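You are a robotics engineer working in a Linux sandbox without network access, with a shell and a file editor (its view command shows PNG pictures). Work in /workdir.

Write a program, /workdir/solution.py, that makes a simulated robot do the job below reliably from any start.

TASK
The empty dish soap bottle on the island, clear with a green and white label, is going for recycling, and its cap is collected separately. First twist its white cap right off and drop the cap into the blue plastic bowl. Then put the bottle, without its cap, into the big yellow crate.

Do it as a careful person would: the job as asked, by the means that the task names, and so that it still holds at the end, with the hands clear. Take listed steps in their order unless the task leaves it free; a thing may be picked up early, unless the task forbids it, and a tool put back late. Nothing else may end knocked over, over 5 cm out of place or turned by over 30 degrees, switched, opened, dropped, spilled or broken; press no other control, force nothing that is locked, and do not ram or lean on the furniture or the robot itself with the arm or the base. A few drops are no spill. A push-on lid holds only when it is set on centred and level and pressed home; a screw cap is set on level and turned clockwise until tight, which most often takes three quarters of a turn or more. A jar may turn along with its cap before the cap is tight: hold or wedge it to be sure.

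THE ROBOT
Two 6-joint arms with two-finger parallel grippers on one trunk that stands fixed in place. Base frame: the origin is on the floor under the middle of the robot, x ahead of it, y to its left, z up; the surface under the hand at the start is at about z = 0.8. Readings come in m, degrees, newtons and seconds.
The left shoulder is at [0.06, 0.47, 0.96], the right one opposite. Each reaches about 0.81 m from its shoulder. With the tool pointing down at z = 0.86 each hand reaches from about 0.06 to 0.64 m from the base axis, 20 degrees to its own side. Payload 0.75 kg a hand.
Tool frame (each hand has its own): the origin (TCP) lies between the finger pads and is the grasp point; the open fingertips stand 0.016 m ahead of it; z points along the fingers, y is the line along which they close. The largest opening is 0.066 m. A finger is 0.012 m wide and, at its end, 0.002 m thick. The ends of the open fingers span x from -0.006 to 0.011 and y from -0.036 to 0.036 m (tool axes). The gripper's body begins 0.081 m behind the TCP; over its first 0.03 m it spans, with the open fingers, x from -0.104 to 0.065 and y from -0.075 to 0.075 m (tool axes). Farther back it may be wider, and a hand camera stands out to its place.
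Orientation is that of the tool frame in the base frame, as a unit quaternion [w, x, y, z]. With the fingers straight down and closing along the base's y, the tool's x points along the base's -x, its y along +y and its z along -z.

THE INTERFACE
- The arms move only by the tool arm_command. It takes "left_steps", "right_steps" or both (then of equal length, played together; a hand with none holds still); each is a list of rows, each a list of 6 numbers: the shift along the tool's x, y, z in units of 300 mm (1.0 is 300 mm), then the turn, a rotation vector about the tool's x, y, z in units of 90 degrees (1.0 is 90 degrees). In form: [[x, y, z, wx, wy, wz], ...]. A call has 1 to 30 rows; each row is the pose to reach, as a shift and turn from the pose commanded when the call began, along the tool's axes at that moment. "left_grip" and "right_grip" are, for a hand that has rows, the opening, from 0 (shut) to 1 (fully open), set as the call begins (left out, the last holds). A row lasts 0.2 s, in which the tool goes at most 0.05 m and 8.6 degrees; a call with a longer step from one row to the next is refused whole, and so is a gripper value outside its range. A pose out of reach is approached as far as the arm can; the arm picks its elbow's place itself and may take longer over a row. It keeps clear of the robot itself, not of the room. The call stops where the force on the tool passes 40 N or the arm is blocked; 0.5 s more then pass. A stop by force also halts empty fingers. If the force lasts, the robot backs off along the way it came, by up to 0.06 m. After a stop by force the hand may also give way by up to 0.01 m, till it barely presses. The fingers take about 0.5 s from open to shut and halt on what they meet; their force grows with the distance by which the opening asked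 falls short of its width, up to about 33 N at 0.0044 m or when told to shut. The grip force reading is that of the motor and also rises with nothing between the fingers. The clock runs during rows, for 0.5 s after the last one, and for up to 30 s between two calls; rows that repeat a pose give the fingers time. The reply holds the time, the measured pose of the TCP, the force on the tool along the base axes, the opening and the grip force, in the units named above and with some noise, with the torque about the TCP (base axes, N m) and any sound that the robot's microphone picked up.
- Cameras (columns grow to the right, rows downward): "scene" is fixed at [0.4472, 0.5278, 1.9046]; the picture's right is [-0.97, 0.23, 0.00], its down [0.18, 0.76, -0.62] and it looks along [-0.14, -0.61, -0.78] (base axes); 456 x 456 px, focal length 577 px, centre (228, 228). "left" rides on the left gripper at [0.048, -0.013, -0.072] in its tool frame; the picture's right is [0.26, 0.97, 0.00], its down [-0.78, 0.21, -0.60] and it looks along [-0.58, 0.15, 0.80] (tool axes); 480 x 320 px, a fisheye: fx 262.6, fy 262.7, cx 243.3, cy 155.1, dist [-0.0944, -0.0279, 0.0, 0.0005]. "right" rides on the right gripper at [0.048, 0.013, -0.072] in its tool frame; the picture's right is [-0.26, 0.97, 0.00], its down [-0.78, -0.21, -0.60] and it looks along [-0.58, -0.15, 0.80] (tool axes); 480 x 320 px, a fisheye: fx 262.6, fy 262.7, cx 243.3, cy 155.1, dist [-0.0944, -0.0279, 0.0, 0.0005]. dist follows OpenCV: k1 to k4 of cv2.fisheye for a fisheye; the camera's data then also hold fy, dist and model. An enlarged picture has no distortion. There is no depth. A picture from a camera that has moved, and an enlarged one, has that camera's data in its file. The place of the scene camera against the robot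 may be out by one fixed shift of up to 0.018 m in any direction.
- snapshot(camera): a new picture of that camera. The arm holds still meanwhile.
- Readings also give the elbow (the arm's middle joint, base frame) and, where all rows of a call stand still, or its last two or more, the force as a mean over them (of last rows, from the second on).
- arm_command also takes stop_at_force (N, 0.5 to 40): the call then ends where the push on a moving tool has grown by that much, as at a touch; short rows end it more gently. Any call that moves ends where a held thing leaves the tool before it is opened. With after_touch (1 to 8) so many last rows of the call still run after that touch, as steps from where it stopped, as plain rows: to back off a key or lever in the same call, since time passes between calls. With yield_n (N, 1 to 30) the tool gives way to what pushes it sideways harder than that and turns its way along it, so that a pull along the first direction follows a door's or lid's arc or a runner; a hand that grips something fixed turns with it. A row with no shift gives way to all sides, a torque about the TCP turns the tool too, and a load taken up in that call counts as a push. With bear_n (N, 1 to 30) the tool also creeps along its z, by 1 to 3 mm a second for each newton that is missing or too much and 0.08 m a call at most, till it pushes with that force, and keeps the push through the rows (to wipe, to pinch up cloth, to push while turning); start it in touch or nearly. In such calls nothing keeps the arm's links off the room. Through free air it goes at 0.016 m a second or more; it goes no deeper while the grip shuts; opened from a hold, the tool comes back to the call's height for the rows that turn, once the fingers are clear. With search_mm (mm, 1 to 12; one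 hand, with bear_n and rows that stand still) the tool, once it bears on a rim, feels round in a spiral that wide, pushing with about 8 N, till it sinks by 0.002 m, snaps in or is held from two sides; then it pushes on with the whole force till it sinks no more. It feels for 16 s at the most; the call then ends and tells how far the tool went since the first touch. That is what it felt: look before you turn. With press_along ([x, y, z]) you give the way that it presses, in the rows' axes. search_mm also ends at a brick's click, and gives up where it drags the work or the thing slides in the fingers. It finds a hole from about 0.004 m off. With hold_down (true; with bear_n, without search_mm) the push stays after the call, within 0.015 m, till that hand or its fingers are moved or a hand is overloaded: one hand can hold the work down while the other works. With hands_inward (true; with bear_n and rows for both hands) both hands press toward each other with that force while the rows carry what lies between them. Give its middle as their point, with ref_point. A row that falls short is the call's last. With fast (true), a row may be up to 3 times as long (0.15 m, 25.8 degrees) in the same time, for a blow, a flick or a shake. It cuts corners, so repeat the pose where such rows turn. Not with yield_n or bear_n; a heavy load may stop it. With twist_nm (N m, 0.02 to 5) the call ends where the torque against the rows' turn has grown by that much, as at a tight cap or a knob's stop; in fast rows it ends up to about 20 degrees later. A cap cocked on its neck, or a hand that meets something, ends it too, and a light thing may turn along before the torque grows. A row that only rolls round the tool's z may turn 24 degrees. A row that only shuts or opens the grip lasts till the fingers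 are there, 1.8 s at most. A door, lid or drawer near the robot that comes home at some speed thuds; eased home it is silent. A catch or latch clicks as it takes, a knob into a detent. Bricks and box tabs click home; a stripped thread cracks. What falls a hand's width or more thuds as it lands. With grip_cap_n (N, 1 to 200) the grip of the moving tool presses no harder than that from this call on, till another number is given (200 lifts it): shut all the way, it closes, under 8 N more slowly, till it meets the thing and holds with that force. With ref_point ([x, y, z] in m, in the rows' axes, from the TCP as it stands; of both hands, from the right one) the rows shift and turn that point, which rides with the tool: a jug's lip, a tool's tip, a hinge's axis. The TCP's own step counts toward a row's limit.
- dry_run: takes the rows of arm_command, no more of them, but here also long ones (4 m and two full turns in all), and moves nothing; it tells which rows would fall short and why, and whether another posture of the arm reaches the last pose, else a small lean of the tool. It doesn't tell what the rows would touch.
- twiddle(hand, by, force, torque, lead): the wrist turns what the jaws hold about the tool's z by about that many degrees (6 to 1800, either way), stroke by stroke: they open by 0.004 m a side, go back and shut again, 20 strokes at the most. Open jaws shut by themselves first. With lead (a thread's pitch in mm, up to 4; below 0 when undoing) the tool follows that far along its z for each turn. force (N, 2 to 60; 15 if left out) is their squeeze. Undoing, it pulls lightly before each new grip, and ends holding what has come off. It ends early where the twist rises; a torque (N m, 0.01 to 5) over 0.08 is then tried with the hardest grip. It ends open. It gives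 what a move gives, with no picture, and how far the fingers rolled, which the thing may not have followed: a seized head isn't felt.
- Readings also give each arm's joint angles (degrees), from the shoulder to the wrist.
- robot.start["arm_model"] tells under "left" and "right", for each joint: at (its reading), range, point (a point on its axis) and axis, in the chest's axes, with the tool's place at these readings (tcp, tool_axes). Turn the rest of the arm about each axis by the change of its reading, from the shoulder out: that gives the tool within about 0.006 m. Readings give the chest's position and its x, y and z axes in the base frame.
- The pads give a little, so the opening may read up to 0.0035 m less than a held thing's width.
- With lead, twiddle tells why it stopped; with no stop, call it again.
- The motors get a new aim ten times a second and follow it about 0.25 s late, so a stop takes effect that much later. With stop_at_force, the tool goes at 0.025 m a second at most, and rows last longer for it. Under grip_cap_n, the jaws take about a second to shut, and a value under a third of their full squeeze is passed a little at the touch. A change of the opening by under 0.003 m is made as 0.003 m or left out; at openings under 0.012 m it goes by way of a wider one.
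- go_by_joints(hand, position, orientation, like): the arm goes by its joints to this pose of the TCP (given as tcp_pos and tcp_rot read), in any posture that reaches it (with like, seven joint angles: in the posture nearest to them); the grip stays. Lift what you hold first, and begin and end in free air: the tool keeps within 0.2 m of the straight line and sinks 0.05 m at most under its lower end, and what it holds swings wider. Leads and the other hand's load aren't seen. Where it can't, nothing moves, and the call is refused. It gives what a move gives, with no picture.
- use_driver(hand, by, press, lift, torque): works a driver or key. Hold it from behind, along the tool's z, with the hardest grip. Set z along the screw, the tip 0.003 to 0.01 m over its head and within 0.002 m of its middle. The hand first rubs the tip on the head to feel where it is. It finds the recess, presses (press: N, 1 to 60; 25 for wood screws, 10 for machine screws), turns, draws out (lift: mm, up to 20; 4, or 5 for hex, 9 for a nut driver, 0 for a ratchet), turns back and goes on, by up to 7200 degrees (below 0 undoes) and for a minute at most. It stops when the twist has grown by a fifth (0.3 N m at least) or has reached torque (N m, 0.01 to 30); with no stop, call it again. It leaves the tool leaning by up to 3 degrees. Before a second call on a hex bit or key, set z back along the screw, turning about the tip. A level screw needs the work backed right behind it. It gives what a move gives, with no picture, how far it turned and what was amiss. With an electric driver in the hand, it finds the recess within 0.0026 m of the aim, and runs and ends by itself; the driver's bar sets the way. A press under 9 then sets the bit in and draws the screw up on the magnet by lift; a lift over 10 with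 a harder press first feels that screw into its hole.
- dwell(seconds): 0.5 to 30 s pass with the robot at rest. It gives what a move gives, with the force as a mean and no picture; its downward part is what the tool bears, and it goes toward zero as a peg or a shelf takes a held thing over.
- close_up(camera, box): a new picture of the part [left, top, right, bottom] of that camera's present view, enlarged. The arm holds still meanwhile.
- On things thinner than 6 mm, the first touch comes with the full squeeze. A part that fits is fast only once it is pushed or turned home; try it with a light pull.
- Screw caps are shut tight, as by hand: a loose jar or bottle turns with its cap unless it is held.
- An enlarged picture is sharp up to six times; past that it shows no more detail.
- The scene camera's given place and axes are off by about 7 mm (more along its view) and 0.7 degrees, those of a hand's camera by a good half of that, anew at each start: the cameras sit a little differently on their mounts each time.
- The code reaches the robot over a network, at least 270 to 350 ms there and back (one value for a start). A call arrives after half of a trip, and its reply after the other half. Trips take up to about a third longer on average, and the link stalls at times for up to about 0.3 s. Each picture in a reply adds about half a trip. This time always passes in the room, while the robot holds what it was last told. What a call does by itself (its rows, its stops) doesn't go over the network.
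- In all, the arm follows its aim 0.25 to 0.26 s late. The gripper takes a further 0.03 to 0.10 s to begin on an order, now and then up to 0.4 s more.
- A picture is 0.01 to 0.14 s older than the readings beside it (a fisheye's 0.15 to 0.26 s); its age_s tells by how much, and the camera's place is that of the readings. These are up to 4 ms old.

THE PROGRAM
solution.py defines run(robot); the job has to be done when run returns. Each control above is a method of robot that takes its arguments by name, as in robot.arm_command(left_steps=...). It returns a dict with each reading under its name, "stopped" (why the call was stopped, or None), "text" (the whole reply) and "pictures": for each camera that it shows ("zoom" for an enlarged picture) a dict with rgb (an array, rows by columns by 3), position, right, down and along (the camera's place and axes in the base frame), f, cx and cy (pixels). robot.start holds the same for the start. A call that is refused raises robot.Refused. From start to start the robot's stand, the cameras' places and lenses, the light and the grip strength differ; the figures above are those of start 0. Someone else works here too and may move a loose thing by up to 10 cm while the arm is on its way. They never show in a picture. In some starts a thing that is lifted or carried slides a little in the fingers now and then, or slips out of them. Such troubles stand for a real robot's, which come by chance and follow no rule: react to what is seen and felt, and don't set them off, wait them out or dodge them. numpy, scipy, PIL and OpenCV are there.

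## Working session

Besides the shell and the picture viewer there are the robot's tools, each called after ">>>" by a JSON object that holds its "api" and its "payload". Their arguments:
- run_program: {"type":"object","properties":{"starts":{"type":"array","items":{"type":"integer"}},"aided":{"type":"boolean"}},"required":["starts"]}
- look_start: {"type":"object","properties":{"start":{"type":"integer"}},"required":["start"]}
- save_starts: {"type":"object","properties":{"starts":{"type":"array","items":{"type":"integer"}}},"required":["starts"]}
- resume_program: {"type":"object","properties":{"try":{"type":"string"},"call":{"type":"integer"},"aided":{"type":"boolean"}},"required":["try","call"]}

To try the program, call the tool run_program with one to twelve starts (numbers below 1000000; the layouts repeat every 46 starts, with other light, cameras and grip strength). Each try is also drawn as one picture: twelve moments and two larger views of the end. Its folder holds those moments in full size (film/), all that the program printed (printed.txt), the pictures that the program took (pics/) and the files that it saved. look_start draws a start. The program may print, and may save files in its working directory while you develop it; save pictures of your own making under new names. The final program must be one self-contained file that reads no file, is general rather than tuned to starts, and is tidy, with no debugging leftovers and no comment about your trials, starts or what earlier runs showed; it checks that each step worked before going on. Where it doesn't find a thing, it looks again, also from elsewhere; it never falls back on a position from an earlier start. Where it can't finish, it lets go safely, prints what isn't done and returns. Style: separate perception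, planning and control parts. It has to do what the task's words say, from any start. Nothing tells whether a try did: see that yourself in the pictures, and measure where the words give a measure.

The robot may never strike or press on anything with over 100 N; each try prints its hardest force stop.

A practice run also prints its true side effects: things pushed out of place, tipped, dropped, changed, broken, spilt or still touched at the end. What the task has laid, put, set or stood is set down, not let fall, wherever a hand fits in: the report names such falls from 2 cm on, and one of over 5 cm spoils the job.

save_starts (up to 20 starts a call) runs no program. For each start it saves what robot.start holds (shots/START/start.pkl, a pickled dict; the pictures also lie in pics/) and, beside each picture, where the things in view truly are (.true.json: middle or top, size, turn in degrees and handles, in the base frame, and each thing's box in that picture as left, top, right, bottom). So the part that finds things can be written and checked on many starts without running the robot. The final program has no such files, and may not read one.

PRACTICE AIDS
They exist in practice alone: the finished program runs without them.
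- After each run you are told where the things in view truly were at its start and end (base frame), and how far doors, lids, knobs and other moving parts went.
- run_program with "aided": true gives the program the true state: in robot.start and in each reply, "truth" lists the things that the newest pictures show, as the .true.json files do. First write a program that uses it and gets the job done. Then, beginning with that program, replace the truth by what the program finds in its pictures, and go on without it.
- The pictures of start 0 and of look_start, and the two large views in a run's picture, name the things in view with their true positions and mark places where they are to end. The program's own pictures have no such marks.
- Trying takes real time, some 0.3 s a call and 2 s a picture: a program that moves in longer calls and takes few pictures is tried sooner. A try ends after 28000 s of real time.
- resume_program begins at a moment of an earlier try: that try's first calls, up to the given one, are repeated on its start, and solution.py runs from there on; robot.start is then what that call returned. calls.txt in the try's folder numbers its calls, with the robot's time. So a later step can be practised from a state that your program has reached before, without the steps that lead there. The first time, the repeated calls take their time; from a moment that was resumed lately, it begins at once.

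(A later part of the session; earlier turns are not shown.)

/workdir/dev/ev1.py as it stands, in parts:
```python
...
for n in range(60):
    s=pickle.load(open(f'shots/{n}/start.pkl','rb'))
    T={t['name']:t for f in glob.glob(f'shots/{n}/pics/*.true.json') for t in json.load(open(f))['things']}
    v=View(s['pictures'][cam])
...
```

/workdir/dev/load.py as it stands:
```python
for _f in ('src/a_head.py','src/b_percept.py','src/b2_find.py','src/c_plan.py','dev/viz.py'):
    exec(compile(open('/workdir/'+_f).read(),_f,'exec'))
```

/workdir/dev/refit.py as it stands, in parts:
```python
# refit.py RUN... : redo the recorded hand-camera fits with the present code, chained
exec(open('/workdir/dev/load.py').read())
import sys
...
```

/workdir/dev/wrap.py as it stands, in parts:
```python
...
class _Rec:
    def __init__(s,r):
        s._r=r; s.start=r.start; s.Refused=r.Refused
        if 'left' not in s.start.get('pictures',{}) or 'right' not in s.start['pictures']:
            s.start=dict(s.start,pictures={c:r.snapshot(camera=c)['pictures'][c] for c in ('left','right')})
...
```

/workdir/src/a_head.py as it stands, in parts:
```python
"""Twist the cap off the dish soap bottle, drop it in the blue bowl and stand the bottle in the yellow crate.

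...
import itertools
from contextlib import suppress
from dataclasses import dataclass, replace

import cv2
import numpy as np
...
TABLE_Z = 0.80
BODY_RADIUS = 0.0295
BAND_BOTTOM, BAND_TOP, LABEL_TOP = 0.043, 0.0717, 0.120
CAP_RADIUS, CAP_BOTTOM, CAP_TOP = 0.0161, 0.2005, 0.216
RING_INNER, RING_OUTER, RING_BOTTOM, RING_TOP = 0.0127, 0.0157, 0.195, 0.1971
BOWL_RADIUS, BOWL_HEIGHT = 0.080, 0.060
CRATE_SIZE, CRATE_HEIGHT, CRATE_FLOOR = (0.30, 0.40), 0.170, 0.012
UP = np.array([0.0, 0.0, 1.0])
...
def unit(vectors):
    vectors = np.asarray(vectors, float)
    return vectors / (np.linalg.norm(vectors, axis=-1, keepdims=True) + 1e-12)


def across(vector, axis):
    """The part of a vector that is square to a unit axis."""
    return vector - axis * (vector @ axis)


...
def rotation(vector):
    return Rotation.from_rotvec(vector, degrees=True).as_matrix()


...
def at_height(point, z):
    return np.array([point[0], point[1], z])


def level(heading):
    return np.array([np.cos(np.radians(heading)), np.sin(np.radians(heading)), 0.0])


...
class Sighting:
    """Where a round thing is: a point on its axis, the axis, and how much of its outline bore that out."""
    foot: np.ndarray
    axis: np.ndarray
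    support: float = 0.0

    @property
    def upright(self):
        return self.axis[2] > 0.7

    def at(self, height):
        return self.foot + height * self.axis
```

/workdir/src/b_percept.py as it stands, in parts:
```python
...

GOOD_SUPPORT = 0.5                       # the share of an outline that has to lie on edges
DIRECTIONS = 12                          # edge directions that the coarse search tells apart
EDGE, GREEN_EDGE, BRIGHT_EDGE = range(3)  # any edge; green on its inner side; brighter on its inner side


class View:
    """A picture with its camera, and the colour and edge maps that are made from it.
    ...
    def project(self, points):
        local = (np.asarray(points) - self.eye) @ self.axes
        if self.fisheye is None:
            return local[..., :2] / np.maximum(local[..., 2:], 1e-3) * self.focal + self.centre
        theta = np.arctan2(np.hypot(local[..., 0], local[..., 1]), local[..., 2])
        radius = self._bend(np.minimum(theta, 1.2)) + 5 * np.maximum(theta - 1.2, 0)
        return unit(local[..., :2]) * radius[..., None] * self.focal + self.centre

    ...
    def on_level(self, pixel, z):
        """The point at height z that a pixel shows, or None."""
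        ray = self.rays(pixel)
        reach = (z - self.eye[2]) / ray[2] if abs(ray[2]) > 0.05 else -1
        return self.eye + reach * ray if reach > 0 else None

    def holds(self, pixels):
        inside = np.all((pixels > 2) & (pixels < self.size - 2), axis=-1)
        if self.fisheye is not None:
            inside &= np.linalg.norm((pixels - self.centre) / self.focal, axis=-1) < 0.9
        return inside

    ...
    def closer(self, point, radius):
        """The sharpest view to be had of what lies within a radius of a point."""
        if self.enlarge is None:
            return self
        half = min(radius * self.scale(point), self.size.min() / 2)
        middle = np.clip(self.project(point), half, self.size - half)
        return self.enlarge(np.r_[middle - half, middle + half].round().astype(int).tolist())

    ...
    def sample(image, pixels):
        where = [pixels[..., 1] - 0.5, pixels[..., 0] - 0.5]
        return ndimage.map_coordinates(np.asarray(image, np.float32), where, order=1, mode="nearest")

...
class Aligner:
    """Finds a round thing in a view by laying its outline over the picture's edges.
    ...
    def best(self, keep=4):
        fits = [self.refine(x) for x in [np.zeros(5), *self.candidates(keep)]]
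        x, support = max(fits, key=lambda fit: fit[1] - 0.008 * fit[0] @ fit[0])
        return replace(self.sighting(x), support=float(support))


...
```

```bash
cd /workdir && cat > src/b2_find.py <<'EOF'
def on_island(points):
    """Whether points are on the part of the island that lies before the robot."""
    return (0.15 < points[..., 0]) & (points[..., 0] < 0.70) & (np.abs(points[..., 1]) < 0.75)


def patches(view, mask, least, z):
    """The patches of a mask that lie over the island, the largest first: each one's pixels and middle at height z."""
    closed = ndimage.binary_closing(mask, iterations=2).astype(np.uint8)
    count, labels, stats, _ = cv2.connectedComponentsWithStats(closed)
    for k in sorted((k for k in range(1, count) if stats[k, 4] >= least), key=lambda k: -stats[k, 4]):
        pixels = np.argwhere(labels == k)[:, ::-1] + 0.5
        middle = view.on_level(pixels.mean(axis=0), z)
        if middle is not None and on_island(middle):
            yield pixels, middle


def follow(view, guess, shape, pivot, spread=0.005, lean=1.5):
    """The thing as a view shows it near where it was expected, or None if it isn't there."""
    seen = Aligner(view, shape, guess, pivot, spread, lean).best()
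    near = np.linalg.norm(seen.at(pivot) - guess.at(pivot)) < 4 * spread
    return seen if near and seen.support > GOOD_SUPPORT else None


def green_bands(view, z):
    """The middles of the green patches that could be the label's band at height z, the likeliest first."""
    bands = []
    for pixels, middle in patches(view, view.green, 8, z):
        slant = np.hypot(*unit(middle - view.eye)[:2])
        expected = 2 * BODY_RADIUS * (BAND_TOP - BAND_BOTTOM) * slant * view.scale(middle) ** 2
        bands.append((abs(np.log(len(pixels) / expected)), middle))
    return [middle for misfit, middle in sorted(bands, key=lambda band: band[0]) if misfit < 2.2]


def standing_guesses(view):
    """Upright bottles that would explain the green patches in a view."""
    return [Sighting(at_height(band + 0.75 * BODY_RADIUS * unit(across(band - view.eye, UP)), TABLE_Z), UP)
            for band in green_bands(view, TABLE_Z + BAND_MIDDLE)[:3]]


def lying_guesses(view):
    return []


def rested(bottle, eye):
    """Slides a sighting along the line of sight until the bottle rests on the table."""
    axis, z = (UP, TABLE_Z + MIDDLE) if bottle.upright else (unit(across(bottle.axis, UP)), TABLE_Z + BODY_RADIUS)
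    sight = bottle.at(MIDDLE) - eye
    return replace(bottle, foot=eye + sight * (z - eye[2]) / sight[2] - MIDDLE * axis, axis=axis)


def find_bottle(view):
    """The bottle wherever a view shows it: standing or lying, with its cap or without."""
    fits = []
    for guess in itertools.chain.from_iterable(guesses(view) for guesses in (standing_guesses, lying_guesses)):
        close = view.closer(guess.at(MIDDLE), 0.14)
        for shape in (capped_bottle, open_bottle):
            if seen := follow(close, guess, shape, MIDDLE, 0.014, 2.5):
                fits.append(replace(seen, capped=shape is capped_bottle))
        if any(fit.support > SURE_SUPPORT for fit in fits):
            break
    return rested(max(fits, key=lambda fit: fit.support), view.eye) if fits else None


def refind_bottle(view, expected, shape, pivot):
    """The bottle in a hand camera's first view of it: where it is expected, else at any patch of its green."""
    guesses = [expected, *(standing_guesses if expected.upright else lying_guesses)(view)[:2]]
    return next(filter(None, (follow(view, guess, shape, pivot, 0.02, 4.0) for guess in guesses)), None)


def bowl_wall(offsets, height):
    """How far level offsets from the bowl's middle lie outside its wall at a height."""
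    flare = np.interp(height / BOWL_HEIGHT, (0, 0.25, 0.5, 1), (0.44, 0.66, 0.81, 1))
    return np.linalg.norm(offsets, axis=-1) - BOWL_RADIUS * flare


def crate_wall(offsets, _height):
    """How far level offsets from the crate's middle lie outside its wall."""
    return np.max(np.abs(offsets) - np.array(CRATE_SIZE) / 2, axis=-1)


@dataclass
class Container:
    """An open, upright container: its wall and height, the middle of its base, and its turn."""
    wall: Callable
    height: float
    foot: np.ndarray
    turn: float = 0.0

    def outside(self, points, height):
        """How far points lie outside the wall, taken at a height."""
        return self.wall((points[..., :2] - self.foot[:2]) @ rotation(self.turn * UP)[:2, :2], height)

    def contains(self, point):
        return self.outside(point, self.height) < 0

    def distance(self, points):
        heights = points[..., 2] - self.foot[2]
        return np.maximum(self.outside(points, heights), heights - self.height)


def fit_container(view, mask, first, width):
    """Shifts and turns a container until its silhouette covers one colour, which dark things may hide.

    Returns how much of the colour it explains, the share of it that shows the colour, and the container.
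    """
    scale = view.scale(first.foot + 0.6 * first.height * UP)
    middle = view.project(first.foot + 0.6 * first.height * UP)
    low, high = np.maximum(middle - 1.1 * width * scale, 0), np.minimum(middle + 1.1 * width * scale, view.size)
    pitch = max(np.sqrt(np.prod(high - low) / 5000), 1)
    grid = np.stack(np.meshgrid(*(np.arange(a + pitch / 2, b, pitch) for a, b in zip(low, high))), axis=-1)
    rays, coloured = view.rays(grid), view.sample(mask, grid)
    free = view.holds(grid) & (rays[..., 2] < -0.05) & ((view.sample(view.dark, grid) < 0.5) | (coloured > 0.5))
    rays, coloured = rays[free], coloured[free]
    heights = np.linspace(0, first.height, 6)[:, None]
    crossings = view.eye + ((TABLE_Z + heights - view.eye[2]) / rays[:, 2])[..., None] * rays

    def placed(x):
        return replace(first, foot=first.foot + np.r_[x[:2] * width, 0], turn=first.turn + 90 * x[2])

    def covered(x):
        return np.clip(0.5 - placed(x).outside(crossings, heights).min(axis=0) * scale / (2 * pitch), 0, 1)

    options = dict(initial_simplex=np.vstack([np.zeros(3), 0.2 * np.eye(3)]), xatol=0.004, fatol=1)
    fit = minimize(lambda x: -covered(x) @ (coloured - 0.45), np.zeros(3), method="Nelder-Mead", options=options)
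    container, inside = placed(fit.x), covered(fit.x)
    whole = (0.8 * width * view.scale(container.foot) / pitch) ** 2
    return -fit.fun / whole, inside @ coloured / max(inside.sum(), 0.4 * whole), container


def find_container(view, mask, wall, height, width, turns):
    fits = [fit_container(view, mask, Container(wall, height, at_height(middle, TABLE_Z), turn), width)
            for _, middle in itertools.islice(patches(view, mask, 60, TABLE_Z + 0.6 * height), 4) for turn in turns]
    _, support, container = max(fits, key=lambda fit: fit[0], default=(0, 0, None))
    return container if support > 0.6 else None


def find_bowl(view):
    return find_container(view, view.blue, bowl_wall, BOWL_HEIGHT, 2 * BOWL_RADIUS, turns=(0,))


def find_crate(view):
    return find_container(view, view.yellow, crate_wall, CRATE_HEIGHT, max(CRATE_SIZE), turns=(0, 60, 120))


def cap_contrast(view, points):
    """How much whiter than all round it a spot of the cap's size is, at each of these points."""
    def ring(radius, count):
        return view.project(points[..., None, :] + [radius * level(360 * k / count) for k in range(count)])

    inner, outer = ring(0.55 * CAP_RADIUS, 6), ring(1.75 * CAP_RADIUS, 12)
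    contrast = (np.percentile(view.sample(view.whiteness, inner), 30, axis=-1)
                - np.percentile(view.sample(view.whiteness, outer), 85, axis=-1))
    return contrast * view.holds(inner).all(axis=-1) * (view.sample(view.dark, outer).mean(axis=-1) < 0.3)


def find_loose_cap(view, near, reach, allowed=on_island):
    """The cap where it lies within reach of a point, at a place that is allowed, or None."""
    span = np.linspace(-reach, reach, int(np.clip(reach / 0.001, 40, 200)))
    points = np.stack(np.meshgrid(near[0] + span, near[1] + span, [TABLE_Z + 0.012]), axis=-1)[:, :, 0]
    contrast = cap_contrast(view, points) * allowed(points)
    if contrast.max() < CAP_CONTRAST:
        return None
    labels, _ = ndimage.label(contrast > 0.6 * contrast.max())
    return Sighting(at_height(points[labels == labels.flat[contrast.argmax()]].mean(axis=0), TABLE_Z), UP)


EOF
python3 - <<'EOF'
p='/workdir/src/a_head.py'; s=open(p).read()
s=s.replace("from contextlib import suppress\n","from collections.abc import Callable\nfrom contextlib import suppress\n")
s=s.replace("from dataclasses import dataclass, replace\n","from dataclasses import dataclass, replace\nfrom functools import partial\n")
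s=s.replace('''BODY_RADIUS = 0.0295
BAND_BOTTOM, BAND_TOP, LABEL_TOP = 0.043, 0.0717, 0.120
''','''BODY_RADIUS, MIDDLE = 0.0295, 0.110
BAND_BOTTOM, BAND_MIDDLE, BAND_TOP, LABEL_TOP = 0.043, 0.0574, 0.0717, 0.120
''')
s=s.replace('''    """Where a round thing is: a point on its axis, the axis, and how much of its outline bore that out."""
    foot: np.ndarray
    axis: np.ndarray
    support: float = 0.0
''','''    """Where the bottle or its cap is: its foot, its axis, and how much of its outline bore that out."""
    foot: np.ndarray
    axis: np.ndarray
    support: float = 0.0
    capped: bool = False
''')
open(p,'w').write(s)
p='/workdir/src/b_percept.py'; s=open(p).read()
s=s.replace('''GOOD_SUPPORT = 0.5                       # the share of an outline that has to lie on edges
DIRECTIONS = 12                          # edge directions that the coarse search tells apart
EDGE, GREEN_EDGE, BRIGHT_EDGE = range(3)  # any edge; green on its inner side; brighter on its inner side
''','''GOOD_SUPPORT, SURE_SUPPORT = 0.5, 0.7     # the share of an outline that lies on edges in a fair and in a sure match
CAP_CONTRAST = 0.06                       # how much whiter than its surroundings the cap is at least
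DIRECTIONS = 12                           # edge directions that the coarse search tells apart
EDGE, GREEN_EDGE, BRIGHT_EDGE = range(3)  # any edge; green on its inner side; brighter on its inner side
''')
open(p,'w').write(s)
EOF
cat > dev/ev2.py <<'EOF'
# scene detectors on the saved starts
exec(open('/workdir/dev/load.py').read().replace(",'src/c_plan.py'",""))
for n in range(60):
    s=pickle.load(open(f'shots/{n}/start.pkl','rb'))
    T={t['name']:t for f in glob.glob(f'shots/{n}/pics/*.true.json') for t in json.load(open(f))['things']}
    v=View(s['pictures']['scene'])
    B=np.array(T['dish soap bottle']['centre']); B[2]=0.8
    g=standing_guesses(v); w=find_bowl(v); c=find_crate(v)
    f=lambda o,P: None if o is None else np.round((o.foot-P)[:2]*1000).astype(int).tolist()
    print(n,len(g),g and f(g[0],B),f(w,B+[0.02,0.21,0]),f(c,B+[0.03,-0.35,0]),c and round((c.turn+90)%180-90),end=' | ' if n%3<2 else '\n')
EOF
time python3 dev/ev2.py
```

```text
0 2 [-23, -8] [-21, -8] [-17, -16] 0 | 1 3 [297, 335] [9, -8] [50, -19] 16 | 2 1 [-6, 1] [-6, 5] [4, -5] 0
3 1 [19, -3] [19, -1] [25, -5] 1 | 4 1 [-7, 0] [-7, 1] [-6, -11] 0 | 5 2 [8, -4] [8, -6] [16, -12] 1
6 1 [4, -11] [4, -8] [-4, -17] 3 | 7 1 [14, 11] [14, 14] [28, 9] 1 | 8 1 [2, 4] [2, -2] [11, -2] 3
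9 2 [-4, 2] [-2, 2] [-2, 14] -1 | 10 1 [-3, -8] [-4, -8] [11, -5] 1 | 11 1 [2, -9] [8, -9] [3, -11] 2
12 2 [18, 5] [16, 4] [24, 3] 2 | 13 2 [12, 0] [14, 1] [3, -3] 1 | 14 2 [-22, -33] [-18, -24] [-28, -55] 2
15 1 [-6, -12] [-8, -9] [-7, -16] 3 | 16 2 [-26, -6] [-21, -3] [-33, -13] 1 | 17 2 [8, 5] [6, 8] [3, 14] -1
18 1 [2, 13] [5, 14] [7, 10] -1 | 19 2 [21, 9] [19, 10] [27, 12] -1 | 20 2 [-10, 3] [-8, 5] [-12, 1] 0
21 1 [-14, -8] [-20, -5] [-11, -11] 2 | 22 2 [9, 12] [7, 9] [8, 12] -1 | 23 1 [-2, -5] [-1, -1] [-1, -16] 0
24 1 [-23, -7] [-18, -4] [-29, -16] -1 | 25 1 [-10, -7] [-12, -5] [-7, -9] 2 | 26 2 [-5, 17] [-6, 15] [-7, 16] 0
27 2 [12, -12] [12, -9] [15, -15] 2 | 28 2 [-21, -8] [-17, 1] [-29, -23] 1 | 29 1 [14, -8] [9, -6] [9, -14] 1
30 1 [-10, -14] [-9, -9] [-12, -21] 1 | 31 1 [9, 18] [12, 15] [10, 17] -1 | 32 1 [-9, -20] [-8, -13] [-14, -38] 2
33 2 [0, -15] [2, -16] [0, -13] 0 | 34 2 [5, 6] [6, 10] [3, 1] 0 | 35 2 [-6, 18] [-5, 17] [-6, 27] 2
36 2 [5, -3] [7, -1] [7, -15] 0 | 37 3 [12, -9] [14, -7] [17, -11] 0 | 38 1 [-8, 1] [-5, 5] [-10, -9] 1
39 2 [-3, 8] [-3, 7] [-1, 1] -1 | 40 1 [-1, 0] [-7, 1] [-4, -10] 2 | 41 2 [6, -1] [6, 0] [1, -11] 2
42 1 [-7, -13] [-7, -8] [-18, -23] 0 | 43 2 [2, -2] [3, -3] [9, -11] -1 | 44 2 [-3, 11] [-3, 9] [-3, 25] 1
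45 1 [-16, -4] [-23, -3] [-22, -15] 1 | 46 2 [9, 0] [10, -1] [14, -3] 0 | 47 2 [8, -13] [7, -11] [0, -16] 0
48 1 [11, -31] [4, -28] [16, -29] 3 | 49 2 [-3, -5] [-4, -4] [3, -9] -1 | 50 1 [-9, 10] [-9, 11] [-5, 9] -2
51 1 [-7, -18] [-13, -17] [-17, -32] 0 | 52 2 [-10, -5] [-10, -6] [-2, -1] -1 | 53 3 [15, 11] [18, 10] [12, 14] -2
54 1 [25, -22] [25, -16] [24, -39] 1 | 55 3 [-17, 6] [-11, 12] [-25, -4] 0 | 56 1 [-14, -12] [-12, -11] [-5, -23] 1
57 1 [-3, 6] [-6, 7] [8, 4] 0 | 58 2 [17, 3] [13, 2] [15, 4] 2 | 59 2 [11, 14] [10, 13] [14, 20] 1
real	0m50.602s
user	0m48.003s
sys	0m0.385s
```

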